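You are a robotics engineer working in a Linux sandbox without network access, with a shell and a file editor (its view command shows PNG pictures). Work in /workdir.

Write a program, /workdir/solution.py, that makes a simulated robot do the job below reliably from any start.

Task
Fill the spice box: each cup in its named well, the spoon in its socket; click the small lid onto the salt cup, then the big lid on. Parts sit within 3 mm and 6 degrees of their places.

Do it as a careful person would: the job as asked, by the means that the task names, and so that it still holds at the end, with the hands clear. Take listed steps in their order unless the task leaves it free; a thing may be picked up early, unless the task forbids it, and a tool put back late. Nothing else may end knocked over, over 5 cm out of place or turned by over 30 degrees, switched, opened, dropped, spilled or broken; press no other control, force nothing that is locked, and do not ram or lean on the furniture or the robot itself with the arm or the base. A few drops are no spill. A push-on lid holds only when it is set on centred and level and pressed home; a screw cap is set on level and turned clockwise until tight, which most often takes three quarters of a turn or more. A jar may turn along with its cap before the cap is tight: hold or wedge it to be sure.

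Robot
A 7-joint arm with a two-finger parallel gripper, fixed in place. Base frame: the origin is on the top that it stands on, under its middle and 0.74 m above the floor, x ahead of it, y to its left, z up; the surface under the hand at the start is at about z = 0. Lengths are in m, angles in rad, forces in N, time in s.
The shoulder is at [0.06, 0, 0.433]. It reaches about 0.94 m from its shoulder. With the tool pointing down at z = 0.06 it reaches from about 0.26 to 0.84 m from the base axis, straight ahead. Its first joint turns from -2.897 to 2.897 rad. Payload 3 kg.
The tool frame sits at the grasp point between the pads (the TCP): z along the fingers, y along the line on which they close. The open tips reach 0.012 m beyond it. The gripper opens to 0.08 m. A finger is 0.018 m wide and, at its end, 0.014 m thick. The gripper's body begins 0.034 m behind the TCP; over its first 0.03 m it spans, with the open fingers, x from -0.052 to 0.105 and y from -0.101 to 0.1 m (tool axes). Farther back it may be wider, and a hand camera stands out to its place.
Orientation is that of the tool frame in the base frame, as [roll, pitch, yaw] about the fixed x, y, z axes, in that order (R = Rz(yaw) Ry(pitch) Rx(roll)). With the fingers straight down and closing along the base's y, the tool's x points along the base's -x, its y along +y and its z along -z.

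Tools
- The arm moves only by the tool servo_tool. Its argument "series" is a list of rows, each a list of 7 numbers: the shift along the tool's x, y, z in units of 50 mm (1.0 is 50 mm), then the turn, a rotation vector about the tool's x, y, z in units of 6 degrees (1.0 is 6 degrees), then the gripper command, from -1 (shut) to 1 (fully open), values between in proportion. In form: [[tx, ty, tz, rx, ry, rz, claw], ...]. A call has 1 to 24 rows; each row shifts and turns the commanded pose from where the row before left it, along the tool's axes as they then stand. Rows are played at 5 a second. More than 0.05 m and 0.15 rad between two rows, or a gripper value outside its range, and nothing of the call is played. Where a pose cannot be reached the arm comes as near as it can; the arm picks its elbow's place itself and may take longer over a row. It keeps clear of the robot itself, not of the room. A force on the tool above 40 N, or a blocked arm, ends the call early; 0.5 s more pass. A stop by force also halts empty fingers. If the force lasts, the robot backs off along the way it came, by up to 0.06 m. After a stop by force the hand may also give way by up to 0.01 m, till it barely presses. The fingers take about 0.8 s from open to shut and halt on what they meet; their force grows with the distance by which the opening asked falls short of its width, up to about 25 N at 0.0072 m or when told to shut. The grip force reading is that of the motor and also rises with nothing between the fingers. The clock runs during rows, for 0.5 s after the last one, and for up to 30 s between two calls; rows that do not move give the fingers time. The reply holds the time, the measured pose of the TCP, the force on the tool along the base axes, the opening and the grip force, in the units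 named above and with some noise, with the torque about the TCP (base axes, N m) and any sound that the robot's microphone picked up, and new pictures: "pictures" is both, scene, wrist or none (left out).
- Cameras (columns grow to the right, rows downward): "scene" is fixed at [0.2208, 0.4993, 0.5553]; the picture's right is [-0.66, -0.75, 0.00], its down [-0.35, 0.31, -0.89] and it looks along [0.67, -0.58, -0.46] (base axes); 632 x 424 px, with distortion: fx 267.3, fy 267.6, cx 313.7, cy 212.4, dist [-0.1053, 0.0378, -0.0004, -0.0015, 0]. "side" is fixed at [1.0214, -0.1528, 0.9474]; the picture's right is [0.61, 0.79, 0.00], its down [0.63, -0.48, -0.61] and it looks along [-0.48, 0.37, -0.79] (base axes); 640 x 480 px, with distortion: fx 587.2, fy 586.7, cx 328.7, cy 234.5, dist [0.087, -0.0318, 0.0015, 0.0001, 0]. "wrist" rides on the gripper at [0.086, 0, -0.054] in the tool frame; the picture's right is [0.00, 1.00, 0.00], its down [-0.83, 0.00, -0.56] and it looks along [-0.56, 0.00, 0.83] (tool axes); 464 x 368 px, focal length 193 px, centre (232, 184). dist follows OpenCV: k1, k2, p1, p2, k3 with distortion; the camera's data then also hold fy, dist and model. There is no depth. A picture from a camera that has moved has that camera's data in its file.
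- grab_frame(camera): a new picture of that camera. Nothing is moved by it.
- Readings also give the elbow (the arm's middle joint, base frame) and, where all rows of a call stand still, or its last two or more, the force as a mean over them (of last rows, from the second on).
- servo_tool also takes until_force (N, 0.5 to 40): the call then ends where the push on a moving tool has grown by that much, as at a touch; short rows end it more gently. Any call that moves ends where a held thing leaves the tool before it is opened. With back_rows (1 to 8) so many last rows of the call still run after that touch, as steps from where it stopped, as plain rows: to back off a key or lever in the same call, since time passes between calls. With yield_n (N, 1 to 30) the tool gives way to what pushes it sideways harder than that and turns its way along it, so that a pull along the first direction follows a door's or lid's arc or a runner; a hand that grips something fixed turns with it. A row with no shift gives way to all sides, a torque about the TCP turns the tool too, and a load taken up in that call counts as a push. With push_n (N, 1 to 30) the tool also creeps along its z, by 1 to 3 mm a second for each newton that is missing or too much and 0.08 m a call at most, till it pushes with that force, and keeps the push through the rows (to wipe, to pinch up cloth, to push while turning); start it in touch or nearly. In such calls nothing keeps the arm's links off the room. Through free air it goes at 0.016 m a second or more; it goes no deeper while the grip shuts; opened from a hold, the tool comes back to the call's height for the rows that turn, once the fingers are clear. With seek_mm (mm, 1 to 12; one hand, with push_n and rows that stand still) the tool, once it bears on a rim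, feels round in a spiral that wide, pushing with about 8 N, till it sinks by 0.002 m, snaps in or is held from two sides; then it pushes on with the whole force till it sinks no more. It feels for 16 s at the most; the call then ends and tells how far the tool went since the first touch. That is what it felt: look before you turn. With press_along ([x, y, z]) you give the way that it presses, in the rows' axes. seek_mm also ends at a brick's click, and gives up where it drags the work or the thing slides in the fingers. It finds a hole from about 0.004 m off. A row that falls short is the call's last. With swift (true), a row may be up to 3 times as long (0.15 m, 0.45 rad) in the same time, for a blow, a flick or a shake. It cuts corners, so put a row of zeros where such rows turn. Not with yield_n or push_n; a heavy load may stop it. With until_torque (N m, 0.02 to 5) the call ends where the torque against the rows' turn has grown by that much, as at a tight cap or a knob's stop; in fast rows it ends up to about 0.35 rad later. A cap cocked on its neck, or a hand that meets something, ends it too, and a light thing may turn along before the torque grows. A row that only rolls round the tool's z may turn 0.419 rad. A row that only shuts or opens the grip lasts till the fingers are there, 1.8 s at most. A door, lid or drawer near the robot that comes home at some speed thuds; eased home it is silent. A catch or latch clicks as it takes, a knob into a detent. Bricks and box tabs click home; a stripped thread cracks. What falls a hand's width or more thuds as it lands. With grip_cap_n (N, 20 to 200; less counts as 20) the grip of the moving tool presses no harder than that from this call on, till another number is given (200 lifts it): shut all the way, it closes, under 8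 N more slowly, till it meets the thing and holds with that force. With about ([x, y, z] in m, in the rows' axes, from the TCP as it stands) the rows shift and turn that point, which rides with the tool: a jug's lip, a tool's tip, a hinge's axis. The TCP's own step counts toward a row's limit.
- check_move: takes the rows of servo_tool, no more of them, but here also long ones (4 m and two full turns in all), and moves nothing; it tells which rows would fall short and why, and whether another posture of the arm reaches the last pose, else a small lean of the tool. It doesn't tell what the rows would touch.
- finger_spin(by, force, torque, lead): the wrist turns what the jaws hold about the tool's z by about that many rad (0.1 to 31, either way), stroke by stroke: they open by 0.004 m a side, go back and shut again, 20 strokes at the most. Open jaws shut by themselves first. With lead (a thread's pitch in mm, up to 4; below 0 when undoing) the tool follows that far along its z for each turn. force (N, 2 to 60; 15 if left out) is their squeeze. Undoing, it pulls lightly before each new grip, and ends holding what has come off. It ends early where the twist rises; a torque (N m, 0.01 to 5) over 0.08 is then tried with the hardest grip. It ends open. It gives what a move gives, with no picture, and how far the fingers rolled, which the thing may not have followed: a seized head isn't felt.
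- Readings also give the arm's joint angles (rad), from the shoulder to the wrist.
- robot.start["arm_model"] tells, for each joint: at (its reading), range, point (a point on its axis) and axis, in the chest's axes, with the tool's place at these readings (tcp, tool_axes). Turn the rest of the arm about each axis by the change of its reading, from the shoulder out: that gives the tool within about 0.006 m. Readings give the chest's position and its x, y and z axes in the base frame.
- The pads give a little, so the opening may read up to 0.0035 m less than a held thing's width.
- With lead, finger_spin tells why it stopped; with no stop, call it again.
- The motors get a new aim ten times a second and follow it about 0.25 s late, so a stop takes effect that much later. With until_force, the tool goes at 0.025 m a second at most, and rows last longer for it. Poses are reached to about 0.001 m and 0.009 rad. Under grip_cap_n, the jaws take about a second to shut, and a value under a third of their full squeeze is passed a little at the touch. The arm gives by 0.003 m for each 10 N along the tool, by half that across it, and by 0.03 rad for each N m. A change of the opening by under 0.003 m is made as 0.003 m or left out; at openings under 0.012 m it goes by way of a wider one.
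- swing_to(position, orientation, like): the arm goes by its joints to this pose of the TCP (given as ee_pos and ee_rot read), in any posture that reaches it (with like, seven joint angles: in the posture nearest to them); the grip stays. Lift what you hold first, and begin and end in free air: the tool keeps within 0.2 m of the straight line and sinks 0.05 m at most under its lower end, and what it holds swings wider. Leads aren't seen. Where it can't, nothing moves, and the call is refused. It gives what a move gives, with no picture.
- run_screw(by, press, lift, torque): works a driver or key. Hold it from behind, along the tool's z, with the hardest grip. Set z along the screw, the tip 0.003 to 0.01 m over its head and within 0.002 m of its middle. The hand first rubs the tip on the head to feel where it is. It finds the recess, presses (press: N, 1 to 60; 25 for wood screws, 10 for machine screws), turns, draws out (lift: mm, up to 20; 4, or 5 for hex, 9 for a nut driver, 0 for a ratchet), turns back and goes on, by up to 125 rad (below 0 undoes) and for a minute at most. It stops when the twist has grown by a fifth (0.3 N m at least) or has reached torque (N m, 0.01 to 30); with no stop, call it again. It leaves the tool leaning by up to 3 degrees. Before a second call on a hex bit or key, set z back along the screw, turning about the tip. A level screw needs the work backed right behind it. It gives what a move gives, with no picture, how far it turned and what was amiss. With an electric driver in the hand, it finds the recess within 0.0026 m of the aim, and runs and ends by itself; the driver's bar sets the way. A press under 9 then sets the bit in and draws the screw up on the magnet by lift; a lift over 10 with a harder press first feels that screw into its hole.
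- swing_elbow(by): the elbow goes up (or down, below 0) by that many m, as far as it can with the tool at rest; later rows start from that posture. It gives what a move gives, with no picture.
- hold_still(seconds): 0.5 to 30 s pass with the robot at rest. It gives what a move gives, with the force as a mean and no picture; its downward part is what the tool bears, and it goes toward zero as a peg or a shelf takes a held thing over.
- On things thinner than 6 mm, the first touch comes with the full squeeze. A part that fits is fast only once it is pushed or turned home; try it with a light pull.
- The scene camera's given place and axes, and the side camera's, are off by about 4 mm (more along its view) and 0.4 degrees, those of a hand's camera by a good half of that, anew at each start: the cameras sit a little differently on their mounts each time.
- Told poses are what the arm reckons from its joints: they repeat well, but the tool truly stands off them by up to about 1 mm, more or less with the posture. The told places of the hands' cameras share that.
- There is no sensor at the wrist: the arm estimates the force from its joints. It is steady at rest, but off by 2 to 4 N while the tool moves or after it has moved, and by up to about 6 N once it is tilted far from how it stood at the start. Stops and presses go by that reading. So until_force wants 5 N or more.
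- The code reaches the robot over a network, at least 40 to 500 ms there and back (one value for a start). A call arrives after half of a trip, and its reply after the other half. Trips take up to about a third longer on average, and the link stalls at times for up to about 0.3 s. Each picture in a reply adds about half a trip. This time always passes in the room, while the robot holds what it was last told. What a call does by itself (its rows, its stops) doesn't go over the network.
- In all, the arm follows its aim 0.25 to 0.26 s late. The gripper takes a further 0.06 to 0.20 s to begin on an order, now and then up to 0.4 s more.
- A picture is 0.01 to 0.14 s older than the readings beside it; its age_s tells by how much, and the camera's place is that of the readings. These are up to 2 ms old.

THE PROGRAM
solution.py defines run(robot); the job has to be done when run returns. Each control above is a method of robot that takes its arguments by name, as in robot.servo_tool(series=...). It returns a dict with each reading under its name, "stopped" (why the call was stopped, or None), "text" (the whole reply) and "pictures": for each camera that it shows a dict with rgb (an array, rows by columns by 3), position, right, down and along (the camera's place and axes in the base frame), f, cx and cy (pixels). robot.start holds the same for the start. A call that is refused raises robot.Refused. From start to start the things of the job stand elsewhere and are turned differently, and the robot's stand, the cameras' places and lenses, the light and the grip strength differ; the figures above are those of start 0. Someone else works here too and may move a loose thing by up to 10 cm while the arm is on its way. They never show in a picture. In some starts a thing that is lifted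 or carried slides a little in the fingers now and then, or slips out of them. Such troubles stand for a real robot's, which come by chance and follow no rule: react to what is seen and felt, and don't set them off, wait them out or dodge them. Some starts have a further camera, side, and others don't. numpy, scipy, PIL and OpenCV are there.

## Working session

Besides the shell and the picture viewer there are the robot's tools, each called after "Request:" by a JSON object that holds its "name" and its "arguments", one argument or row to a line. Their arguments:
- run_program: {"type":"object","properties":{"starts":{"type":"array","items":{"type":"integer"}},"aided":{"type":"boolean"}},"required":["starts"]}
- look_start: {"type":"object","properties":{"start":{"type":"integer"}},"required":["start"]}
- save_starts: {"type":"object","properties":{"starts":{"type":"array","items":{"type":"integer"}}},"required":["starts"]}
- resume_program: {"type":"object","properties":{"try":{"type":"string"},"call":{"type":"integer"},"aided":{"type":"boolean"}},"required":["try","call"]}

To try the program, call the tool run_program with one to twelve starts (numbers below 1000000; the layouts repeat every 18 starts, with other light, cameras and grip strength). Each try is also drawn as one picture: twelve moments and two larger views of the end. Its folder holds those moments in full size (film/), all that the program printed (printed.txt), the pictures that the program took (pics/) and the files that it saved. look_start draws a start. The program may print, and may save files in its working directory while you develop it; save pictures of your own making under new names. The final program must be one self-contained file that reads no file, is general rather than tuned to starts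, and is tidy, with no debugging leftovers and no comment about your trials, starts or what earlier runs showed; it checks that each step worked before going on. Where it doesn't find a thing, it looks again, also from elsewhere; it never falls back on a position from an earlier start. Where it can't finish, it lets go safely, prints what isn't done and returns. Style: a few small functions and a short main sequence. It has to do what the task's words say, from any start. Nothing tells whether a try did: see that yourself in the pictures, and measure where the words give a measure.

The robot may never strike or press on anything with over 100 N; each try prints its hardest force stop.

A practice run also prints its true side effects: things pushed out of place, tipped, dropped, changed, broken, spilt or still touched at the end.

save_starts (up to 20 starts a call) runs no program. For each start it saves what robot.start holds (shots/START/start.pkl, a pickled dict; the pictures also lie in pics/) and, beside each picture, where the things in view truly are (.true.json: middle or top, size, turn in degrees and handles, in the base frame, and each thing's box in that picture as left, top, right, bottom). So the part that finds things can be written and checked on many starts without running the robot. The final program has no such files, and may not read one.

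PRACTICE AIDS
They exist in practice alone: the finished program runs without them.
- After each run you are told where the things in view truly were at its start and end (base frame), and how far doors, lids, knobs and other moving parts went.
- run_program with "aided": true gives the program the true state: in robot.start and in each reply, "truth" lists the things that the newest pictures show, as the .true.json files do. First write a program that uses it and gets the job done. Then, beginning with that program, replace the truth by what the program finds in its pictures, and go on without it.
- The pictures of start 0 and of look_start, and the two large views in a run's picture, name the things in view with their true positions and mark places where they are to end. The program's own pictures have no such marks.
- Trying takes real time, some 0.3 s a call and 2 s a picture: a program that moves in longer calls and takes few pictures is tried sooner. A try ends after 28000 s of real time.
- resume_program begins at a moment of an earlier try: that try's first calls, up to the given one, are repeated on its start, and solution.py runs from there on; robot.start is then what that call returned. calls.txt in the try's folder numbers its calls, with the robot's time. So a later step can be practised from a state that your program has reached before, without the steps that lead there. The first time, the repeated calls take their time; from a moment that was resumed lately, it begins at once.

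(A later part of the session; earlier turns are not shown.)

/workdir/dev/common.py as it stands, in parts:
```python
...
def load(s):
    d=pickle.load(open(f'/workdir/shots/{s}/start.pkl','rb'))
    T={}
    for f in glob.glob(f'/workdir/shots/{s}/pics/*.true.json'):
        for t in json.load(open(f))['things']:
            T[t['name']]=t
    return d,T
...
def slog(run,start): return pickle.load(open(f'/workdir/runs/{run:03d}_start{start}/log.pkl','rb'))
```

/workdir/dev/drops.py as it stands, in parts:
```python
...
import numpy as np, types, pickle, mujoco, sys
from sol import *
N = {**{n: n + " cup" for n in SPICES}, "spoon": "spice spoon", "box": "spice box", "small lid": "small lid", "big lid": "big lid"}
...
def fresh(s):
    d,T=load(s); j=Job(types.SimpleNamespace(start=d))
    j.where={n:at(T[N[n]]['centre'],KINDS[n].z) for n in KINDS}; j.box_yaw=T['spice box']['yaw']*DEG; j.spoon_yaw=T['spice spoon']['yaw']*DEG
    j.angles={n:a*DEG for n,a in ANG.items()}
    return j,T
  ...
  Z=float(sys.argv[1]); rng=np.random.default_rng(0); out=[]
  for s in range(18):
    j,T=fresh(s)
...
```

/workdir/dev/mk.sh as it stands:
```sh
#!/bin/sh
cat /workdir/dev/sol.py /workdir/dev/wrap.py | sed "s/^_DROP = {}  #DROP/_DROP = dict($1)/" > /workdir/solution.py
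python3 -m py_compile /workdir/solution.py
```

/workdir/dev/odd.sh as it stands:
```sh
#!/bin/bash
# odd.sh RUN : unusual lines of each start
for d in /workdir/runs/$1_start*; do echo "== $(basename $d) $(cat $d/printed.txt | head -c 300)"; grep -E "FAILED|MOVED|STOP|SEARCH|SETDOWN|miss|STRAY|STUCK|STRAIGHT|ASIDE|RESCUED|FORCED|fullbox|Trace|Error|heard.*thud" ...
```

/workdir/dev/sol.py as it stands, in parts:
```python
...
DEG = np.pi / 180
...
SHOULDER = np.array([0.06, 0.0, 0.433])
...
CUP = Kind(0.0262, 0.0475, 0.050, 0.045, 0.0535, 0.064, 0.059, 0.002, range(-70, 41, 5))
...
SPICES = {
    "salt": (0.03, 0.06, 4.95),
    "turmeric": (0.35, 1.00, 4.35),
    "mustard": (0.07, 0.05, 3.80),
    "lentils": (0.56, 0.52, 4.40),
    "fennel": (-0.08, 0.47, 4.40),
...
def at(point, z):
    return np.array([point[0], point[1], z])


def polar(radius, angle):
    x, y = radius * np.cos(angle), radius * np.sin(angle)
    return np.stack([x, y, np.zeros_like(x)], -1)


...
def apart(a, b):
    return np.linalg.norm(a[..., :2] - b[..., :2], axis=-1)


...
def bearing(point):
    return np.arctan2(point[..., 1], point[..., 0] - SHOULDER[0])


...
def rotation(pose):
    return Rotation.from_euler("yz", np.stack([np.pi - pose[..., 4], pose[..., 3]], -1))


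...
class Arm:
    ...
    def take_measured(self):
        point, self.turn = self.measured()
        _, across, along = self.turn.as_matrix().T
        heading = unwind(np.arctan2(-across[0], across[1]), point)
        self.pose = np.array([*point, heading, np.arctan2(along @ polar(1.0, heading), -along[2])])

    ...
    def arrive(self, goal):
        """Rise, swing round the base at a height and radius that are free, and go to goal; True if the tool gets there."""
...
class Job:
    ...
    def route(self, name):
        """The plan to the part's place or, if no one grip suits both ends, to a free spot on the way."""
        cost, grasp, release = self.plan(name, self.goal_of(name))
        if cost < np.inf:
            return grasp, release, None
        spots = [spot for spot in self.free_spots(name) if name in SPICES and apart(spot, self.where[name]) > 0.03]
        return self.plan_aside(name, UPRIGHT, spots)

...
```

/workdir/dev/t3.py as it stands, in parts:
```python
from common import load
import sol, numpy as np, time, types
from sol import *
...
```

```bash
cd /workdir/dev; export OMP_NUM_THREADS=1 OPENBLAS_NUM_THREADS=1; sed 's/import sol,/import sol_v3 as sol,/; s/from sol import/from sol_v3 import/; s/range(18)/(2,6,9,11)/' t3.py > t3o.py; python3 t3o.py | cut -c1-200; python3 - <<'E'
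from drops import *
j,T=fresh(2)
for n in SPICES:
    if n!='fennel': j.vacant.append((j.where[n],CUP)); j.placed.append(n)
d_=lambda p:"h%+4.0f t%+3.0f r%.3f"%(np.degrees(p[3]-bearing(p)),np.degrees(p[4]),apart(p,SHOULDER))
g,r,s=j.route('fennel'); print(d_(g),d_(r),g,s)
E
```

```text
2 11.9 tur 0.0 | len 0.3 | cum 0.4 | sal 0.0 | chi 3.0 | mus 4.1 | fen inf | STAGE | fen 2.2
6 12.7 tur 0.0 | len 0.3 | cum 0.4 | sal 0.0 | chi 2.9 | mus 4.1 | fen inf | STAGE | fen 2.2
9 13.1 tur 0.0 | len 0.3 | cum 0.4 | sal 0.0 | chi 3.2 | mus 3.4 | fen inf | STAGE | fen 2.3
11 12.7 tur 0.0 | len 0.3 | cum 0.5 | sal 0.1 | chi 2.9 | mus 4.1 | fen inf | STAGE | fen 2.2
h+177 t+30 r0.149 h +15 t+30 r0.360 [ 0.206  -0.03    0.0475  2.8798  0.5236] [0.387  0.151  0.0475]
```

```bash
cd /workdir/dev; grep -h -A3 "PART fennel" ../runs/015_start{6,9,11}/dbg.txt | grep -E "pick|SETDOWN" | cut -c1-170;  grep -h -A3 "PART fennel" ../runs/0{11,12,13,14}_start2/dbg.txt 2>/dev/null| grep -E "pick|SETDOWN" | cut -c1-170; ./mk.sh
```

```text
 256.9   pick ok [ 0.2078 -0.0301  0.0481] h+177 t+30 r0.151 off [-0.1  0.   0.3] q [-1.3  0.6  0.7  2.9 -1.1  0.6 -2.4]
 268.9   SETDOWN [0.395  0.0221 0.0481] h+31 t+30 r0.336
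 282.3   pick ok [0.3949 0.023  0.0448] h+21 t+0 r0.336 off [0.2 0.  2.2] q [-1.6  1.2  1.1  2.7 -1.8  1.   0.7]
 250.2   pick ok [ 0.1851 -0.0956  0.0497] h+43 t-45 r0.157 off [ 1.1  0.  -1.3] q [ 0.1  0.5 -0.3  2.8 -0.1  0.6 -0.2]
 258.5   SETDOWN [ 0.3782 -0.0642  0.0496] h+17 t-45 r0.325
 271.4   pick ok [ 0.3787 -0.0653  0.0448] h+27 t+0 r0.325 off [0.4 0.  1.7] q [-0.2  0.4  0.1  2.8  0.2 -0.1 -0.7]
 219.3   pick ok [ 0.2074 -0.0299  0.0486] h+170 t+35 r0.150 off [1.  0.  0.1] q [-1.3  0.6  0.7  2.8 -0.9  0.7 -2.4]
 229.8   SETDOWN [0.3949 0.0229 0.0486] h+40 t+35 r0.336
 241.4   pick ok [0.3985 0.0253 0.0448] h+15 t+0 r0.339 off [-2.2  0.   2. ] q [-1.6  1.4  1.1  2.7 -1.9  1.2  0.7]
 266.7   pick ok [ 0.2087 -0.0293  0.0476] h+177 t+25 r0.152 off [0.6 0.  1.2] q [-0.4  0.4  0.1  3.  -0.4  0.2 -2.9]
 277.3   SETDOWN [0.3943 0.0229 0.0475] h+47 t+25 r0.335
 290.0   pick ok [0.3982 0.0241 0.0448] h+47 t+0 r0.339 off [0.2 0.  2.2] q [ 0.1  0.4  0.1  2.8  0.5 -0.1 -1.2]
```

Request:
{"name": "run_program", "arguments": {
  "starts": [18,19,20,21,24,27,29,30,31,32,34,35],
  "aided": true
}}

```text
start 18: the program ran to its end; ended at 337 s after 178 calls; force stops 0; side effects: none; picture: runs/018_start18/film.png
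truly, at the start (base frame, m): spice box middle [0.553, 0.28, 0.027], turned 46.0 degrees; salt cup middle [0.37, -0.073, 0.026], turned 45.0 degrees; turmeric cup middle [0.422, 0.115, 0.026], turned 45.0 degrees; mustard cup middle [0.31, -0.133, 0.026], turned 45.0 degrees; lentils cup middle [0.362, 0.055, 0.026], turned 45.0 degrees; fennel cup middle [0.242, -0.065, 0.026], turned 45.0 degrees; chilli cup middle [0.302, -0.005, 0.026], turned 45.0 degrees; cumin cup middle [0.43, -0.013, 0.026], turned 45.0 degrees; spice spoon middle [0.491, 0.117, 0.032], turned 45.0 degrees; small lid middle [0.491, 0.046, 0.015], turned 45.0 degrees; big lid middle [0.813, 0.408, 0.024], turned 33.0 degrees; blue tray middle [0.375, 0.0, 0.014], turned 45.0 degrees
truly, at the end (base frame, m): spice box middle [0.553, 0.28, 0.027], turned 46.0 degrees; salt cup middle [0.552, 0.28, 0.028], turned 83.0 degrees; turmeric cup middle [0.599, 0.328, 0.028], turned 60.0 degrees; mustard cup middle [0.535, 0.344, 0.028], turned 110.0 degrees; lentils cup middle [0.488, 0.297, 0.028], turned 70.0 degrees; fennel cup middle [0.506, 0.231, 0.028], turned 110.0 degrees; chilli cup middle [0.571, 0.215, 0.028], turned 105.0 degrees; cumin cup middle [0.617, 0.264, 0.028], turned 70.0 degrees; spice spoon middle [0.491, 0.341, 0.034], turned 42.0 degrees; small lid middle [0.552, 0.28, 0.053], turned 70.0 degrees; big lid middle [0.553, 0.28, 0.068], turned -122.0 degrees; blue tray middle [0.375, 0.0, 0.014], turned 45.0 degrees

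start 19: the program ran to its end; ended at 320 s after 170 calls; force stops 0; side effects: none; picture: runs/018_start19/film.png
truly, at the start (base frame, m): spice box middle [0.28, 0.496, 0.027], turned 81.0 degrees; salt cup middle [0.363, 0.11, 0.026], turned 90.0 degrees; turmeric cup middle [0.267, 0.28, 0.026], turned 90.0 degrees; mustard cup middle [0.363, 0.025, 0.026], turned 90.0 degrees; lentils cup middle [0.267, 0.195, 0.026], turned 90.0 degrees; fennel cup middle [0.267, 0.025, 0.026], turned 90.0 degrees; chilli cup middle [0.267, 0.11, 0.026], turned 90.0 degrees; cumin cup middle [0.363, 0.195, 0.026], turned 90.0 degrees; spice spoon middle [0.315, 0.33, 0.032], turned 90.0 degrees; small lid middle [0.365, 0.28, 0.015], turned 90.0 degrees; big lid middle [0.276, 0.784, 0.024], turned 92.0 degrees; blue tray middle [0.315, 0.165, 0.014], turned 90.0 degrees
truly, at the end (base frame, m): spice box middle [0.28, 0.496, 0.027], turned 81.0 degrees; salt cup middle [0.279, 0.495, 0.028], turned 135.0 degrees; turmeric cup middle [0.291, 0.561, 0.028], turned 104.0 degrees; mustard cup middle [0.228, 0.538, 0.028], turned 160.0 degrees; lentils cup middle [0.217, 0.472, 0.028], turned 95.0 degrees; fennel cup middle [0.268, 0.429, 0.028], turned 160.0 degrees; chilli cup middle [0.332, 0.453, 0.028], turned 155.0 degrees; cumin cup middle [0.342, 0.519, 0.028], turned 120.0 degrees; spice spoon middle [0.195, 0.51, 0.034], turned 80.0 degrees; small lid middle [0.279, 0.495, 0.053], turned 115.0 degrees; big lid middle [0.28, 0.496, 0.068], turned -63.0 degrees; blue tray middle [0.315, 0.165, 0.014], turned 90.0 degrees

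start 20: the program ran to its end; ended at 375 s after 198 calls; force stops 0; side effects: none; picture: runs/018_start20/film.png
truly, at the start (base frame, m): spice box middle [0.531, 0.302, 0.027], turned 56.0 degrees; salt cup middle [0.334, -0.037, 0.026], turned 45.0 degrees; turmeric cup middle [0.387, 0.151, 0.026], turned 45.0 degrees; mustard cup middle [0.274, -0.098, 0.026], turned 45.0 degrees; lentils cup middle [0.327, 0.091, 0.026], turned 45.0 degrees; fennel cup middle [0.206, -0.03, 0.026], turned 45.0 degrees; chilli cup middle [0.267, 0.03, 0.026], turned 45.0 degrees; cumin cup middle [0.395, 0.023, 0.026], turned 45.0 degrees; spice spoon middle [0.456, 0.152, 0.032], turned 45.0 degrees; small lid middle [0.456, 0.081, 0.015], turned 45.0 degrees; big lid middle [0.744, 0.467, 0.024], turned 52.0 degrees
truly, at the end (base frame, m): spice box middle [0.53, 0.302, 0.027], turned 56.0 degrees; salt cup middle [0.53, 0.303, 0.028], turned 62.0 degrees; turmeric cup middle [0.568, 0.358, 0.028], turned 54.0 degrees; mustard cup middle [0.501, 0.363, 0.028], turned 55.0 degrees; lentils cup middle [0.463, 0.307, 0.028], turned 65.0 degrees; fennel cup middle [0.493, 0.247, 0.028], turned -75.0 degrees; chilli cup middle [0.559, 0.242, 0.028], turned 140.0 degrees; cumin cup middle [0.597, 0.298, 0.028], turned 70.0 degrees; spice spoon middle [0.458, 0.35, 0.034], turned 57.0 degrees; small lid middle [0.53, 0.303, 0.053], turned 65.0 degrees; big lid middle [0.53, 0.302, 0.068], turned -108.0 degrees; blue tray middle [0.339, 0.035, 0.014], turned 45.0 degrees

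start 21: the program ran to its end; ended at 351 s after 180 calls; force stops 0; side effects: none; picture: runs/018_start21/film.png
truly, at the start (base frame, m): spice box middle [0.35, 0.039, 0.027], turned 139.0 degrees; salt cup middle [0.705, -0.189, 0.026], turned 131.0 degrees; turmeric cup middle [0.52, -0.124, 0.026], turned 131.0 degrees; mustard cup middle [0.761, -0.253, 0.026], turned 131.0 degrees; lentils cup middle [0.577, -0.188, 0.026], turned 131.0 degrees; fennel cup middle [0.689, -0.316, 0.026], turned 131.0 degrees; chilli cup middle [0.633, -0.252, 0.026], turned 131.0 degrees; cumin cup middle [0.649, -0.125, 0.026], turned 131.0 degrees; spice spoon middle [0.524, -0.055, 0.032], turned 131.0 degrees; small lid middle [0.594, -0.06, 0.015], turned 131.0 degrees; big lid middle [0.165, 0.271, 0.024], turned 123.0 degrees
truly, at the end (base frame, m): spice box middle [0.35, 0.041, 0.027], turned 140.0 degrees; salt cup middle [0.35, 0.041, 0.028], turned 156.0 degrees; turmeric cup middle [0.299, 0.084, 0.028], turned 166.0 degrees; mustard cup middle [0.286, 0.018, 0.028], turned 82.0 degrees; lentils cup middle [0.338, -0.025, 0.028], turned 146.0 degrees; fennel cup middle [0.402, -0.002, 0.028], turned 156.0 degrees; chilli cup middle [0.413, 0.064, 0.028], turned 167.0 degrees; cumin cup middle [0.362, 0.106, 0.028], turned -179.0 degrees; spice spoon middle [0.294, -0.025, 0.034], turned 140.0 degrees; small lid middle [0.35, 0.041, 0.053], turned 146.0 degrees; big lid middle [0.35, 0.041, 0.068], turned -16.0 degrees; blue tray middle [0.633, -0.179, 0.014], turned 131.0 degrees

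start 24: the program ran to its end; ended at 216 s after 116 calls; force stops 0; side effects: none; picture: runs/018_start24/film.png
truly, at the start (base frame, m): spice box middle [0.548, 0.282, 0.027], turned 50.0 degrees; salt cup middle [0.334, -0.037, 0.026], turned 45.0 degrees; turmeric cup middle [0.387, 0.151, 0.026], turned 45.0 degrees; mustard cup middle [0.274, -0.098, 0.026], turned 45.0 degrees; lentils cup middle [0.327, 0.091, 0.026], turned 45.0 degrees; fennel cup middle [0.206, -0.03, 0.026], turned 45.0 degrees; chilli cup middle [0.267, 0.03, 0.026], turned 45.0 degrees; cumin cup middle [0.395, 0.023, 0.026], turned 45.0 degrees; spice spoon middle [0.456, 0.152, 0.032], turned 45.0 degrees; small lid middle [0.456, 0.081, 0.015], turned 45.0 degrees; big lid middle [0.782, 0.448, 0.024], turned 36.0 degrees; blue tray middle [0.339, 0.035, 0.014], turned 45.0 degrees
truly, at the end (base frame, m): spice box middle [0.548, 0.282, 0.027], turned 50.0 degrees; salt cup middle [0.548, 0.282, 0.028], turned 85.0 degrees; turmeric cup middle [0.591, 0.334, 0.028], turned 50.0 degrees; mustard cup middle [0.274, -0.097, 0.026], turned 45.0 degrees; lentils cup middle [0.482, 0.294, 0.028], turned 60.0 degrees; fennel cup middle [0.206, -0.03, 0.026], turned 45.0 degrees; chilli cup middle [0.572, 0.22, 0.028], turned 90.0 degrees; cumin cup middle [0.615, 0.271, 0.028], turned 50.0 degrees; spice spoon middle [0.456, 0.152, 0.032], turned 45.0 degrees; small lid middle [0.456, 0.081, 0.015], turned 45.0 degrees; big lid middle [0.782, 0.448, 0.024], turned 36.0 degrees; blue tray middle [0.339, 0.035, 0.014], turned 45.0 degrees
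Stopped: the arm does not get to its pose. Not in place: mustard, fennel, spoon, small lid, big lid.

start 27: the program ran to its end; ended at 480 s after 223 calls; force stops 0; side effects: none; picture: runs/018_start27/film.png
truly, at the start (base frame, m): spice box middle [0.541, 0.244, 0.027], turned 51.0 degrees; salt cup middle [0.312, -0.117, 0.026], turned 39.0 degrees; turmeric cup middle [0.385, 0.064, 0.026], turned 39.0 degrees; mustard cup middle [0.245, -0.17, 0.026], turned 39.0 degrees; lentils cup middle [0.318, 0.011, 0.026], turned 39.0 degrees; fennel cup middle [0.185, -0.095, 0.026], turned 39.0 degrees; chilli cup middle [0.252, -0.042, 0.026], turned 39.0 degrees; cumin cup middle [0.378, -0.064, 0.026], turned 39.0 degrees; spice spoon middle [0.454, 0.058, 0.032], turned 39.0 degrees; small lid middle [0.446, -0.013, 0.015], turned 39.0 degrees; big lid middle [0.728, 0.422, 0.024], turned 45.0 degrees; blue tray middle [0.325, -0.045, 0.014], turned 39.0 degrees
truly, at the end (base frame, m): spice box middle [0.54, 0.243, 0.027], turned 51.0 degrees; salt cup middle [0.54, 0.244, 0.028], turned 86.0 degrees; turmeric cup middle [0.582, 0.295, 0.028], turned 61.0 degrees; mustard cup middle [0.516, 0.307, 0.028], turned 119.0 degrees; lentils cup middle [0.474, 0.254, 0.028], turned 68.0 degrees; fennel cup middle [0.498, 0.191, 0.028], turned 70.0 degrees; chilli cup middle [0.565, 0.181, 0.028], turned 128.0 degrees; cumin cup middle [0.607, 0.233, 0.028], turned 102.0 degrees; spice spoon middle [0.473, 0.298, 0.034], turned 50.0 degrees; small lid middle [0.54, 0.244, 0.053], turned 69.0 degrees; big lid middle [0.54, 0.243, 0.068], turned 40.0 degrees; blue tray middle [0.325, -0.045, 0.014], turned 39.0 degrees

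start 29: the program ran to its end; ended at 326 s after 142 calls; force stops 0; side effects: none; picture: runs/018_start29/film.png
truly, at the start (base frame, m): spice box middle [0.523, 0.313, 0.027], turned 49.0 degrees; salt cup middle [0.334, -0.037, 0.026], turned 45.0 degrees; turmeric cup middle [0.387, 0.151, 0.026], turned 45.0 degrees; mustard cup middle [0.274, -0.098, 0.026], turned 45.0 degrees; lentils cup middle [0.327, 0.091, 0.026], turned 45.0 degrees; fennel cup middle [0.206, -0.03, 0.026], turned 45.0 degrees; chilli cup middle [0.267, 0.03, 0.026], turned 45.0 degrees; cumin cup middle [0.395, 0.023, 0.026], turned 45.0 degrees; spice spoon middle [0.456, 0.152, 0.032], turned 45.0 degrees; small lid middle [0.456, 0.081, 0.015], turned 45.0 degrees; big lid middle [0.734, 0.476, 0.024], turned 46.0 degrees; blue tray middle [0.339, 0.035, 0.014], turned 45.0 degrees
truly, at the end (base frame, m): spice box middle [0.523, 0.313, 0.027], turned 49.0 degrees; salt cup middle [0.523, 0.312, 0.028], turned 85.0 degrees; turmeric cup middle [0.567, 0.363, 0.028], turned 55.0 degrees; mustard cup middle [0.501, 0.376, 0.028], turned 176.0 degrees; lentils cup middle [0.457, 0.326, 0.028], turned 65.0 degrees; fennel cup middle [0.388, 0.151, 0.026], turned -80.0 degrees; chilli cup middle [0.544, 0.249, 0.028], turned 130.0 degrees; cumin cup middle [0.589, 0.3, 0.028], turned 70.0 degrees; spice spoon middle [0.456, 0.152, 0.032], turned 45.0 degrees; small lid middle [0.456, 0.081, 0.015], turned 45.0 degrees; big lid middle [0.734, 0.476, 0.024], turned 46.0 degrees; blue tray middle [0.339, 0.035, 0.014], turned 45.0 degrees
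Stopped: the arm does not get to its pose. Not in place: fennel, spoon, small lid, big lid.

start 30: the program ran to its end; ended at 456 s after 206 calls; force stops 0; side effects: none; picture: runs/018_start30/film.png
truly, at the start (base frame, m): spice box middle [0.316, 0.278, 0.027], turned -159.0 degrees; salt cup middle [0.724, 0.356, 0.026], turned 174.0 degrees; turmeric cup middle [0.545, 0.277, 0.026], turned 174.0 degrees; mustard cup middle [0.808, 0.347, 0.026], turned 174.0 degrees; lentils cup middle [0.629, 0.269, 0.026], turned 174.0 degrees; fennel cup middle [0.799, 0.252, 0.026], turned 174.0 degrees; chilli cup middle [0.714, 0.26, 0.026], turned 174.0 degrees; cumin cup middle [0.639, 0.364, 0.026], turned 174.0 degrees; spice spoon middle [0.5, 0.33, 0.032], turned 174.0 degrees; small lid middle [0.555, 0.375, 0.015], turned 174.0 degrees; big lid middle [0.023, 0.31, 0.024], turned 173.0 degrees
truly, at the end (base frame, m): spice box middle [0.317, 0.278, 0.027], turned -158.0 degrees; salt cup middle [0.316, 0.279, 0.028], turned -166.0 degrees; turmeric cup middle [0.255, 0.253, 0.028], turned -156.0 degrees; mustard cup middle [0.307, 0.212, 0.028], turned 64.0 degrees; lentils cup middle [0.369, 0.237, 0.028], turned -175.0 degrees; fennel cup middle [0.379, 0.303, 0.028], turned -164.0 degrees; chilli cup middle [0.327, 0.345, 0.028], turned -155.0 degrees; cumin cup middle [0.264, 0.32, 0.028], turned -161.0 degrees; spice spoon middle [0.349, 0.198, 0.034], turned -158.0 degrees; small lid middle [0.316, 0.279, 0.053], turned -175.0 degrees; big lid middle [0.317, 0.278, 0.068], turned 0.0 degrees; blue tray middle [0.664, 0.314, 0.014], turned 174.0 degrees

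start 31: the program ran to its end; ended at 524 s after 238 calls; force stops 0; side effects: none; picture: runs/018_start31/film.png
truly, at the start (base frame, m): spice box middle [0.334, 0.306, 0.027], turned -176.0 degrees; salt cup middle [0.72, 0.372, 0.026], turned -175.0 degrees; turmeric cup middle [0.559, 0.262, 0.026], turned -175.0 degrees; mustard cup middle [0.804, 0.38, 0.026], turned -175.0 degrees; lentils cup middle [0.644, 0.269, 0.026], turned -175.0 degrees; fennel cup middle [0.813, 0.285, 0.026], turned -175.0 degrees; chilli cup middle [0.728, 0.277, 0.026], turned -175.0 degrees; cumin cup middle [0.635, 0.365, 0.026], turned -175.0 degrees; spice spoon middle [0.505, 0.305, 0.032], turned -175.0 degrees; small lid middle [0.55, 0.359, 0.015], turned -175.0 degrees; big lid middle [0.06, 0.293, 0.024], turned 173.0 degrees; blue tray middle [0.669, 0.32, 0.014], turned -175.0 degrees
truly, at the end (base frame, m): spice box middle [0.331, 0.305, 0.027], turned -176.0 degrees; salt cup middle [0.332, 0.304, 0.028], turned -156.0 degrees; turmeric cup middle [0.264, 0.301, 0.028], turned -143.0 degrees; mustard cup middle [0.301, 0.244, 0.028], turned 49.0 degrees; lentils cup middle [0.369, 0.248, 0.028], turned -158.0 degrees; fennel cup middle [0.398, 0.309, 0.028], turned -175.0 degrees; chilli cup middle [0.361, 0.365, 0.028], turned -141.0 degrees; cumin cup middle [0.294, 0.36, 0.028], turned -135.0 degrees; spice spoon middle [0.336, 0.218, 0.034], turned -177.0 degrees; small lid middle [0.332, 0.304, 0.053], turned -165.0 degrees; big lid middle [0.331, 0.305, 0.068], turned 128.0 degrees; blue tray middle [0.669, 0.32, 0.014], turned -175.0 degrees

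start 32: the program ran to its end; ended at 598 s after 237 calls; force stops 0; side effects: none; picture: runs/018_start32/film.png
truly, at the start (base frame, m): spice box middle [0.558, -0.258, 0.027], turned -3.0 degrees; salt cup middle [0.183, -0.306, 0.026], turned -3.0 degrees; turmeric cup middle [0.358, -0.22, 0.026], turned -3.0 degrees; mustard cup middle [0.098, -0.301, 0.026], turned -3.0 degrees; lentils cup middle [0.273, -0.215, 0.026], turned -3.0 degrees; fennel cup middle [0.103, -0.206, 0.026], turned -3.0 degrees; chilli cup middle [0.188, -0.21, 0.026], turned -3.0 degrees; cumin cup middle [0.267, -0.311, 0.026], turned -3.0 degrees; spice spoon middle [0.405, -0.271, 0.032], turned -3.0 degrees; small lid middle [0.352, -0.318, 0.015], turned -3.0 degrees; big lid middle [0.852, -0.262, 0.024], turned 6.0 degrees
truly, at the end (base frame, m): spice box middle [0.558, -0.258, 0.027], turned -3.0 degrees; salt cup middle [0.558, -0.258, 0.028], turned 37.0 degrees; turmeric cup middle [0.626, -0.262, 0.028], turned 7.0 degrees; mustard cup middle [0.595, -0.201, 0.028], turned 57.0 degrees; lentils cup middle [0.528, -0.198, 0.028], turned 17.0 degrees; fennel cup middle [0.491, -0.254, 0.028], turned 46.0 degrees; chilli cup middle [0.521, -0.314, 0.028], turned 52.0 degrees; cumin cup middle [0.589, -0.317, 0.028], turned 29.0 degrees; spice spoon middle [0.562, -0.172, 0.034], turned -3.0 degrees; small lid middle [0.558, -0.258, 0.053], turned 18.0 degrees; big lid middle [0.558, -0.258, 0.068], turned -158.0 degrees; blue tray middle [0.24, -0.261, 0.014], turned -3.0 degrees

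start 34: the program ran to its end; ended at 409 s after 190 calls; force stops 0; side effects: none; picture: runs/018_start34/film.png
truly, at the start (base frame, m): spice box middle [0.544, 0.225, 0.027], turned 38.0 degrees; salt cup middle [0.324, -0.12, 0.026], turned 47.0 degrees; turmeric cup middle [0.371, 0.07, 0.026], turned 47.0 degrees; mustard cup middle [0.266, -0.182, 0.026], turned 47.0 degrees; lentils cup middle [0.312, 0.008, 0.026], turned 47.0 degrees; fennel cup middle [0.196, -0.116, 0.026], turned 47.0 degrees; chilli cup middle [0.254, -0.054, 0.026], turned 47.0 degrees; cumin cup middle [0.382, -0.058, 0.026], turned 47.0 degrees; spice spoon middle [0.44, 0.074, 0.032], turned 47.0 degrees; small lid middle [0.442, 0.003, 0.015], turned 47.0 degrees; big lid middle [0.753, 0.406, 0.024], turned 43.0 degrees; blue tray middle [0.327, -0.047, 0.014], turned 47.0 degrees
truly, at the end (base frame, m): spice box middle [0.544, 0.225, 0.027], turned 39.0 degrees; salt cup middle [0.543, 0.225, 0.028], turned 97.0 degrees; turmeric cup middle [0.596, 0.265, 0.028], turned 61.0 degrees; mustard cup middle [0.534, 0.29, 0.028], turned 122.0 degrees; lentils cup middle [0.481, 0.25, 0.028], turned 75.0 degrees; fennel cup middle [0.491, 0.182, 0.028], turned 92.0 degrees; chilli cup middle [0.554, 0.158, 0.028], turned 117.0 degrees; cumin cup middle [0.606, 0.199, 0.028], turned 76.0 degrees; spice spoon middle [0.49, 0.291, 0.034], turned 38.0 degrees; small lid middle [0.543, 0.225, 0.053], turned 72.0 degrees; big lid middle [0.544, 0.225, 0.068], turned -113.0 degrees; blue tray middle [0.327, -0.047, 0.014], turned 47.0 degrees

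start 35: the program ran to its end; ended at 32 s after 16 calls; force stops 0; side effects: none; picture: runs/018_start35/film.png
truly, at the start (base frame, m): spice box middle [0.257, -0.519, 0.027], turned -40.0 degrees; salt cup middle [-0.073, -0.299, 0.026], turned -45.0 degrees; turmeric cup middle [0.115, -0.351, 0.026], turned -45.0 degrees; mustard cup middle [-0.133, -0.239, 0.026], turned -45.0 degrees; lentils cup middle [0.055, -0.291, 0.026], turned -45.0 degrees; fennel cup middle [-0.065, -0.171, 0.026], turned -45.0 degrees; chilli cup middle [-0.005, -0.231, 0.026], turned -45.0 degrees; cumin cup middle [-0.013, -0.359, 0.026], turned -45.0 degrees; spice spoon middle [0.117, -0.421, 0.032], turned -45.0 degrees; small lid middle [0.046, -0.421, 0.015], turned -45.0 degrees; big lid middle [0.424, -0.734, 0.024], turned -32.0 degrees; blue tray middle [0.0, -0.304, 0.014], turned -45.0 degrees
truly, at the end (base frame, m): spice box middle [0.325, -0.492, 0.027], turned -42.0 degrees; salt cup middle [-0.073, -0.299, 0.026], turned -45.0 degrees; turmeric cup middle [0.115, -0.351, 0.026], turned -45.0 degrees; mustard cup middle [-0.133, -0.239, 0.026], turned -45.0 degrees; lentils cup middle [0.055, -0.291, 0.026], turned -45.0 degrees; fennel cup middle [-0.065, -0.171, 0.026], turned -45.0 degrees; chilli cup middle [-0.005, -0.231, 0.026], turned -45.0 degrees; cumin cup middle [-0.013, -0.359, 0.026], turned -45.0 degrees; spice spoon middle [0.117, -0.421, 0.032], turned -45.0 degrees; small lid middle [0.046, -0.421, 0.015], turned -45.0 degrees; big lid middle [0.424, -0.734, 0.024], turned -32.0 degrees; blue tray middle [0.0, -0.304, 0.014], turned -45.0 degrees
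Stopped: the box does not fit its pictures. Not in place: salt, turmeric, mustard, lentils, fennel, chilli, cumin, spoon, small lid, big lid.
```

```bash
cd /workdir/dev; ./odd.sh 018 135 | grep -v "poke miss"; for s in 24 29; do echo; tail -n 12 ../runs/018_start$s/dbg.txt | cut -c1-170; done
```

```text
== 018_start18 
 292.2   MOVED big lid [0.813, 0.408, 0.024] [0.782, 0.392, 0.024]
 305.2   fullbox
== 018_start19 
 287.9   fullbox
== 018_start20 
  35.6   SEARCH fennel [ 0.2089 -0.03    0.0475]
 125.5   MOVED salt cup [0.334, -0.037, 0.026] [0.362, 0.01, 0.026]
 128.1   MOVED salt cup [0.362, 0.01, 0.026] [0.382, 0.045, 0.026]
 132.0   pick FAILED [ 0.334  -0.0372  0.0449] h+14 t+0 r0.277 off None q [ 0.1  0.5 -0.4  2.9 -0.7 -0.3  0.4]
 217.6   ASIDE [ 0.2089 -0.03    0.0475] h+176 t+30 r0.152 -> [0.3939 0.0231 0.0475] h+16 t+25 r0.335
 229.5   ASIDE [ 0.2071 -0.029   0.0475] h+176 t+30 r0.150 -> [0.3939 0.0231 0.0475] h+16 t+25 r0.335
 254.1   SETDOWN [0.3939 0.0231 0.0475] h+16 t+25 r0.335
 284.9   STRAIGHT [ 0.6  0.1 -0.   2.5 -0.   0.6  0. ]
 343.2   fullbox
== 018_start21 
  46.0   SEARCH spoon [ 0.5393 -0.0677  0.028 ]
 319.6   fullbox
== 018_start24 Stopped: the arm does not get to its pose. Not in place: mustard, fennel, spoon, small lid, big lid.
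  35.6   SEARCH fennel [ 0.2052 -0.0352  0.0475]
 201.4   STRAIGHT [ 0.8  0.5 -0.5  2.  -2.5 -0.6  2.1]
 204.9   STUCK the arm does not get to its pose
 214.6   SETDOWN [ 0.2737 -0.0964  0.046 ] h+134 t+10 r0.234
== 018_start27 
  37.0   SEARCH fennel [ 0.1784 -0.0936  0.0475]
 109.0   STOP stopped in row 5: the held thing left the tool; the commanded pose is now the measured one [0.3766, -0.0642, 0.0776]
 180.8   STRAY cumin [ 0.3784 -0.0652  0.0466] err [ 0. -0. -1.] lean 1 true 0
 180.8   RESCUED cumin False
 340.0   ASIDE [ 0.1784 -0.0936  0.0475] h+38 t-50 r0.151 -> [ 0.3786 -0.0652  0.0475] h+17 t-45 r0.325
 351.4   ASIDE [ 0.1852 -0.0953  0.0474] h+42 t-45 r0.157 -> [ 0.3786 -0.0652  0.0475] h+17 t-45 r0.325
 372.2   SETDOWN [ 0.3786 -0.0652  0.0475] h+17 t-45 r0.325
 455.2   fullbox
== 018_start29 Stopped: the arm does not get to its pose. Not in place: fennel, spoon, small lid, big lid.
  42.5   SEARCH fennel [ 0.21   -0.0266  0.0475]
  84.3   STRAIGHT [ 0.6  0.1 -0.   2.5  0.   0.6 -0. ]
 252.0   ASIDE [ 0.21   -0.0266  0.0475] h+180 t+30 r0.152 -> [0.3869 0.1509 0.0475] h+15 t+30 r0.360
 264.9   ASIDE [ 0.2083 -0.0301  0.0474] h+176 t+30 r0.151 -> [0.3869 0.1509 0.0475] h+15 t+30 r0.360
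 290.6   SETDOWN [0.3869 0.1509 0.0475] h+15 t+30 r0.360
 311.6   STRAIGHT [ 0.4  0.7  0.2  1.8  2.9 -0.6 -3.1]
 315.6   STUCK the arm does not get to its pose
 323.8   SETDOWN [0.3873 0.1512 0.0448] h+19 t+0 r0.361
== 018_start30 
  90.7   STRAIGHT [ 1.   0.1 -0.   2.5  0.   0.6 -0. ]
 304.9   seat FAILED [0.3068 0.2126 0.0501] h+40 t-30 r0.326
 316.1   SETDOWN [0.8092 0.347  0.0481] h+176 t-30 r0.826
 417.2   fullbox
== 018_start31 
  43.9   SEARCH spoon [0.5261 0.305  0.028 ]
 310.2   STRAY mustard [0.8054 0.3783 0.0467] err [-1. -1. -1.] lean 1 true 0
 310.2   RESCUED mustard False
 395.1   in_place FAILED sup 0.81 [0.338, 0.219, 0.034] 0
 433.4   fullbox
 476.0   seat FAILED [0.3328 0.3057 0.087 ] h+15 t+0 r0.410
 487.6   SETDOWN [0.0593 0.346  0.043 ] h+164 t+0 r0.346
 499.1   fullbox
== 018_start32 
 108.5   STOP stopped in row 10: the held thing left the tool; the commanded pose is now the measured on [0.4765, -0.3384, 0.1245]
 114.7   fullbox
 183.1   STRAY cumin [ 0.4465 -0.3473  0.0474] err [-1.  0. -3.] lean 22 true 21
 183.1   ASIDE [ 0.4446 -0.3474  0.0477] h+42 t-10 r0.518 -> [ 0.2675 -0.311   0.0475] h+16 t+10 r0.374
 233.1   SETDOWN [ 0.2675 -0.311   0.0475] h+16 t+10 r0.374
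 233.1   RESCUED cumin False
 305.7   STRAY cumin [ 0.2693 -0.3112  0.0464] err [ 0. -0. -1.] lean 0 true 0
 305.7   RESCUED cumin False
 549.1   MOVED big lid [0.853, -0.262, 0.024] [0.84, -0.257, 0.024]
 563.8   fullbox
== 018_start34 
  41.5   SEARCH fennel [ 0.1966 -0.12    0.0475]
  82.3   STRAIGHT [ 0.5  0.1 -0.   2.5  0.   0.6 -0. ]
 346.5   fullbox
 353.8   MOVED big lid [0.753, 0.406, 0.024] [0.785, 0.369, 0.024]
 356.4   MOVED big lid [0.785, 0.369, 0.024] [0.815, 0.336, 0.024]
 361.2   pick FAILED [0.752  0.4067 0.0451] h+18 t+20 r0.803 off None q [ 0.6  1.2 -0.1  1.2  0.5  0.5 -0.6]
 371.6   fullbox
== 018_start35 Stopped: the box does not fit its pictures. Not in place: salt, turmeric, mustard, lentils, fennel, chilli, cumin, spoon, small lid, big lid.
   9.8   MOVED spice box [0.257, -0.519, 0.027] [0.313, -0.497, 0.027]
  10.5   MOVED spice box [0.313, -0.497, 0.027] [0.325, -0.492, 0.027]
  26.4   STUCK the box does not fit its pictures

 195.2   resync [0.4921 0.0605 0.1034] h+102 t+10 r0.436 [ 0.   0.8 -0.   1.9 -2.8 -0.5  0.9]
 196.7   resync [0.5049 0.1762 0.1025] h+88 t+10 r0.479 [ 0.2  0.8  0.   1.8 -2.9 -0.6  1.2]
 197.5   resync [0.505  0.1979 0.1021] h+86 t+10 r0.487 [ 0.3  0.8  0.   1.7 -2.8 -0.6  1.3]
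 198.3   resync [0.5044 0.1978 0.1056] h+86 t+10 r0.486 [ 0.3  0.8  0.   1.7 -2.8 -0.6  1.3]
 200.6   resync [0.4994 0.1954 0.2046] h+27 t+10 r0.481 [ 0.7  0.5 -0.4  2.  -2.5 -0.6  2.1]
 201.4   resync [0.4983 0.1948 0.2086] h+23 t+11 r0.480 [ 0.8  0.5 -0.5  2.  -2.5 -0.6  2.1]
 201.4   STRAIGHT [ 0.8  0.5 -0.5  2.  -2.5 -0.6  2.1]
 203.1   resync [0.5099 0.2366 0.183 ] h+38 t+11 r0.508 [ 0.5  0.6 -0.1  1.8 -2.8 -0.6  2.1]
 204.1   resync [0.5116 0.2541 0.1689] h+44 t+11 r0.518 [ 0.4  0.7 -0.   1.8 -2.8 -0.6  2. ]
 204.9   resync [0.5113 0.263  0.1613] h+47 t+11 r0.522 [ 0.4  0.7 -0.   1.7 -2.9 -0.6  2. ]
 204.9   STUCK the arm does not get to its pose
 214.6   SETDOWN [ 0.2737 -0.0964  0.046 ] h+134 t+10 r0.234

 306.0   resync [0.4608 0.24   0.1238] h+17 t+1 r0.467 [ 0.4  0.8  0.2  1.8  2.9 -0.6 -3.2]
 307.1   resync [0.4646 0.2456 0.1181] h+17 t+1 r0.473 [ 0.4  0.8  0.2  1.8  2.9 -0.6 -3.2]
 308.1   resync [0.469  0.252  0.1124] h+17 t+1 r0.480 [ 0.4  0.8  0.2  1.8  2.8 -0.6 -3.2]
 309.4   resync [0.4673 0.2506 0.1244] h+17 t+2 r0.478 [ 0.4  0.8  0.2  1.8  2.8 -0.6 -3.2]
 310.5   resync [0.4666 0.2495 0.1331] h+16 t+2 r0.477 [ 0.4  0.7  0.2  1.8  2.8 -0.6 -3.2]
 311.6   resync [0.4648 0.2492 0.1419] h+14 t+3 r0.475 [ 0.4  0.7  0.2  1.8  2.9 -0.6 -3.1]
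 311.6   STRAIGHT [ 0.4  0.7  0.2  1.8  2.9 -0.6 -3.1]
 313.3   resync [0.4666 0.2501 0.1391] h+14 t+3 r0.477 [ 0.4  0.7  0.3  1.8  2.9 -0.6 -3.1]
 314.5   resync [0.4711 0.2564 0.1209] h+16 t+2 r0.485 [ 0.4  0.8  0.3  1.8  2.8 -0.6 -3.1]
 315.6   resync [0.4721 0.2574 0.1162] h+16 t+2 r0.486 [ 0.4  0.8  0.3  1.8  2.8 -0.6 -3.1]
 315.6   STUCK the arm does not get to its pose
 323.8   SETDOWN [0.3873 0.1512 0.0448] h+19 t+0 r0.361
```

```bash
cd /workdir/dev; python3 - <<'E'
from common import *
from sol import *
for s,t0,t1 in ((24,172,203),(29,255,307)):
    print(s)
    for e in slog(18,s):
        if t0<=e.get('t',0)<=t1 and 'pose' in e:
            p=e['pose']; print(e['n'],'%.0f'%e['t'],e['what'][:5],e['tag'][:18],"z%.3f h%+4.0f t%+3.0f r%.3f b%.0f"%(p[2],np.degrees(p[3]-bearing(p)),np.degrees(p[4]),apart(p,SHOULDER),bearing(p)/DEG),np.round(e['joint angles'],1))
d,T=load(0)
for jn in d['arm_model']['joints'] if 'joints' in d['arm_model'] else d['arm_model']: print(jn)
E
grep -n -i "swing" ../runs/018_start24/calls.txt | cut -c1-300
```

```text
24
90 172 servo seat chilli z0.043 h +77 t-20 r0.556 b23 [-0.   0.9  0.5  1.9 -1.1  0.8 -0.5]
91 174 servo seat chilli z0.049 h +77 t-20 r0.556 b23 [-0.   0.9  0.5  1.9 -1.1  0.8 -0.5]
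92 175 servo seat chilli z0.090 h +77 t-20 r0.556 b23 [-0.   0.8  0.5  2.  -1.   0.8 -0.5]
93 176 servo seen_in_place chil z0.184 h +75 t +0 r0.561 b25 [-0.3  0.6  0.8  2.1 -0.7  0.7 -0.8]
94 177 servo seen_in_place chil z0.184 h +75 t +0 r0.561 b25 [-0.3  0.6  0.8  2.1 -0.7  0.7 -0.8]
95 182 servo measure_part musta z0.158 h+132 t+10 r0.285 b-22 [-1.9  0.3  1.2  2.9 -0.6  0.3 -2. ]
96 183 servo measure_part musta z0.158 h+132 t+10 r0.285 b-22 [-1.9  0.3  1.2  2.9 -0.6  0.3 -2. ]
97 185 servo pick mustard z0.089 h+136 t+10 r0.240 b-26 [-1.   0.4  0.1  2.9 -1.3 -0.  -1.5]
98 188 servo pick mustard z0.046 h+134 t+10 r0.234 b-24 [-1.   0.7  0.1  2.6 -2.   0.  -0.8]
99 190 servo pick mustard z0.046 h+134 t+10 r0.234 b-24 [-1.   0.7  0.1  2.6 -2.   0.  -0.8]
100 191 servo pick mustard z0.089 h+136 t+10 r0.240 b-26 [-0.3  0.6 -0.4  2.7 -1.9 -0.3 -0.8]
101 194 servo seat mustard z0.105 h +73 t+10 r0.579 b37 [-0.   0.7  0.   1.9 -2.9 -0.6  1. ]
102 195 servo seat mustard z0.105 h +73 t+10 r0.579 b37 [ 0.   0.8 -0.   1.9 -2.8 -0.5  0.9]
103 197 servo seat mustard z0.105 h +73 t+10 r0.579 b37 [ 0.2  0.8  0.   1.8 -2.9 -0.6  1.2]
104 198 servo seat mustard z0.105 h +73 t+10 r0.579 b37 [ 0.3  0.8  0.   1.7 -2.8 -0.6  1.3]
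105 198 servo seat mustard z0.250 h  +0 t+10 r0.480 b24 [ 0.3  0.8  0.   1.7 -2.8 -0.6  1.3]
106 201 servo seat mustard z0.250 h  +0 t+10 r0.480 b24 [ 0.7  0.5 -0.4  2.  -2.5 -0.6  2.1]
107 201 servo seat mustard z0.250 h  +0 t+10 r0.480 b24 [ 0.8  0.5 -0.5  2.  -2.5 -0.6  2.1]
29
112 264 servo measure_part fenne z0.155 h+180 t+30 r0.200 b-10 [-0.2  0.   0.   3.   0.   0.7 -3.1]
113 265 servo measure_part fenne z0.155 h+180 t+30 r0.200 b-10 [-0.2  0.   0.   3.   0.   0.7 -3.1]
114 273 servo pick fennel z0.084 h+177 t+30 r0.173 b-12 [-0.2  0.4 -0.   3.   0.1  0.3 -3.2]
115 275 servo pick fennel z0.047 h+176 t+30 r0.151 b-11 [-0.2  0.5  0.   3.   0.1  0.2 -3.2]
116 277 servo pick fennel z0.047 h+176 t+30 r0.151 b-11 [-0.2  0.5  0.   3.   0.1  0.2 -3.2]
117 279 servo pick fennel z0.084 h+177 t+30 r0.173 b-12 [-0.2  0.4  0.   3.   0.1  0.3 -3.2]
118 285 servo set_down  z0.087 h +15 t+30 r0.360 b25 [ 0.3  0.4  0.1  2.6  2.8  0.4 -3.2]
119 288 servo set_down  z0.032 h +15 t+30 r0.360 b25 [ 0.4  0.6  0.   2.5  2.9  0.5 -3.2]
120 289 servo set_down  z0.048 h +15 t+30 r0.360 b25 [ 0.4  0.6  0.   2.5  2.9  0.5 -3.2]
121 291 servo set_down  z0.090 h +15 t+30 r0.360 b25 [ 0.5  0.4 -0.   2.6  2.8  0.4 -3.1]
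122 294 servo measure_part fenne z0.154 h +18 t +0 r0.388 b26 [-0.   0.6  0.6  2.2  2.4 -0.5 -2.8]
123 295 servo measure_part fenne z0.154 h +18 t +0 r0.388 b26 [-0.   0.6  0.6  2.2  2.4 -0.5 -2.8]
124 297 servo pick fennel z0.090 h +19 t +0 r0.361 b25 [ 0.1  0.7  0.5  2.3  2.3 -0.4 -2.6]
125 300 servo pick fennel z0.045 h +19 t +0 r0.361 b25 [ 0.3  0.8  0.3  2.3  2.2 -0.3 -2.5]
126 302 servo pick fennel z0.045 h +19 t +0 r0.361 b25 [ 0.3  0.8  0.3  2.3  2.2 -0.3 -2.5]
127 304 servo pick fennel z0.090 h +19 t +0 r0.361 b25 [ 0.2  0.7  0.4  2.3  2.3 -0.4 -2.6]
128 306 servo seat fennel z0.105 h +17 t +0 r0.496 b32 [ 0.4  0.8  0.2  1.8  2.9 -0.6 -3.2]
at
range
point
axis
slides
tcp
tool_axes
```

```bash
cd /workdir/dev; cat > b1.py <<'E'
arm.claw=-1.0
print(np.round(robot.start["joint angles"],2),robot.start["ee_pos"])
def sw(z,r,tilt,like):
    ahead=bearing(arm.pose); pose=np.array([*at(SHOULDER,z)+polar(r,ahead),ahead,tilt])
    try:
        rep=robot.swing_to(position=pose[:3].tolist(),orientation=rotation(pose).as_euler("xyz").tolist(),like=like)
        print("OK",z,r,np.round(rep["joint angles"],2),rep["t"],rep["finger_gap"],rep["stopped"],rep["text"][:200]); arm.reply=rep; arm.take_measured(); return True
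    except robot.Refused as e: print("REFUSED",z,r,str(e)[:400])
a=float(bearing(arm.pose)); like=[a,0.2,0,2.3,0,0.6,0]
sw(0.25,0.48,0.17,like) or sw(0.35,0.48,0.17,like) or sw(0.25,0.38,0.17,like) or sw(0.25,0.3,0.17,like)
E
python3 res.py 18 24 107 b1.py
```

```text
(no output)
```

Request:
{"name": "resume_program", "arguments": {
  "try": "018_start24",
  "call": 107
}}

```text
start 24: the program ran to its end; ended at 202 s after 4 calls; force stops 0; side effects: cup mustard is still touched; picture: runs/019_start24/film.png
truly, at the start (base frame, m): spice box middle [0.548, 0.282, 0.027], turned 50.0 degrees; salt cup middle [0.334, -0.037, 0.026], turned 45.0 degrees; turmeric cup middle [0.387, 0.151, 0.026], turned 45.0 degrees; mustard cup middle [0.274, -0.098, 0.026], turned 45.0 degrees; lentils cup middle [0.327, 0.091, 0.026], turned 45.0 degrees; fennel cup middle [0.206, -0.03, 0.026], turned 45.0 degrees; chilli cup middle [0.267, 0.03, 0.026], turned 45.0 degrees; cumin cup middle [0.395, 0.023, 0.026], turned 45.0 degrees; spice spoon middle [0.456, 0.152, 0.032], turned 45.0 degrees; small lid middle [0.456, 0.081, 0.015], turned 45.0 degrees; big lid middle [0.782, 0.448, 0.024], turned 36.0 degrees; blue tray middle [0.339, 0.035, 0.014], turned 45.0 degrees
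truly, at the end (base frame, m): spice box middle [0.548, 0.282, 0.027], turned 50.0 degrees; salt cup middle [0.548, 0.282, 0.028], turned 85.0 degrees; turmeric cup middle [0.591, 0.334, 0.028], turned 50.0 degrees; mustard cup middle [0.498, 0.194, 0.189], turned -17.0 degrees; lentils cup middle [0.482, 0.294, 0.028], turned 60.0 degrees; fennel cup middle [0.206, -0.03, 0.026], turned 45.0 degrees; chilli cup middle [0.572, 0.22, 0.028], turned 90.0 degrees; cumin cup middle [0.615, 0.271, 0.028], turned 50.0 degrees; spice spoon middle [0.456, 0.152, 0.032], turned 45.0 degrees; small lid middle [0.456, 0.081, 0.015], turned 45.0 degrees; big lid middle [0.782, 0.448, 0.024], turned 36.0 degrees; blue tray middle [0.339, 0.035, 0.014], turned 45.0 degrees
[ 0.76  0.54 -0.53  2.02 -2.48 -0.57  2.09] [0.4983, 0.1948, 0.2086]
REFUSED 0.25 0.48 it found no way there; nothing moved
REFUSED 0.35 0.48 it found no way there; nothing moved
REFUSED 0.25 0.38 it found no way there; nothing moved
REFUSED 0.25 0.3 it found no way there; nothing moved
```

```bash
cd /workdir/dev; cat > b1.py <<'E'
arm.claw=0.6
print(np.round(robot.start["joint angles"],2),robot.start["ee_pos"])
def sw(z,r,tilt,like):
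    ahead=bearing(arm.pose); pose=np.array([*at(SHOULDER,z)+polar(r,ahead),ahead,tilt])
    print(arm.arrive(pose),np.round(arm.reply["joint angles"],2))
    try:
        rep=robot.swing_to(position=pose[:3].tolist(),orientation=rotation(pose).as_euler("xyz").tolist(),like=like)
        print("OK",z,r,np.round(rep["joint angles"],2),rep["t"],rep["finger_gap"],rep["stopped"],rep["text"][:200]); arm.reply=rep; arm.take_measured(); return True
    except robot.Refused as e: print("REFUSED",z,r,str(e)[:400])
a=float(bearing(arm.pose)); like=[a,0.2,0,2.3,0,0.6,0]
sw(0.25,0.48,0.0,like) or sw(0.25,0.38,0.0,like) or sw(0.25,0.3,0.0,like) or sw(0.18,0.33,0.0,like) or sw(0.35,0.3,0.0,like)
E
python3 res.py 18 29 121 b1.py; python3 - <<'E'
from common import *
d,T=load(0); m=d['arm_model']
for k,v in m.items(): print(k,np.round(np.array(v,float),3).tolist())
E
```

```text
at [0.648, 0.003, 0.016, 2.343, -0.0, 0.796, 0.663]
range [[-2.862, 2.862], [-1.728, 1.728], [-2.862, 2.862], [0.105, 3.037], [-2.862, 2.862], [-0.576, 3.124], [-3.648, 2.077]]
point [[0.06, 0.0, 0.0], [0.06, 0.0, 0.0], [0.061, 0.0, 0.316], [0.126, 0.051, 0.316], [0.387, 0.256, 0.106], [0.387, 0.256, 0.106], [0.456, 0.31, -0.001]]
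axis [[0.0, 0.0, 1.0], [-0.604, 0.797, 0.0], [0.002, 0.002, 1.0], [-0.616, 0.788, 0.0], [0.563, 0.44, -0.7], [-0.616, 0.788, -0.0], [0.0, -0.0, -1.0]]
slides [0.0, 0.0, 0.0, 0.0, 0.0, 0.0, 0.0]
tcp [0.456, 0.31, -0.101]
tool_axes [[-1.0, -0.001, 0.0], [-0.001, 1.0, -0.0], [0.0, -0.0, -1.0]]
```

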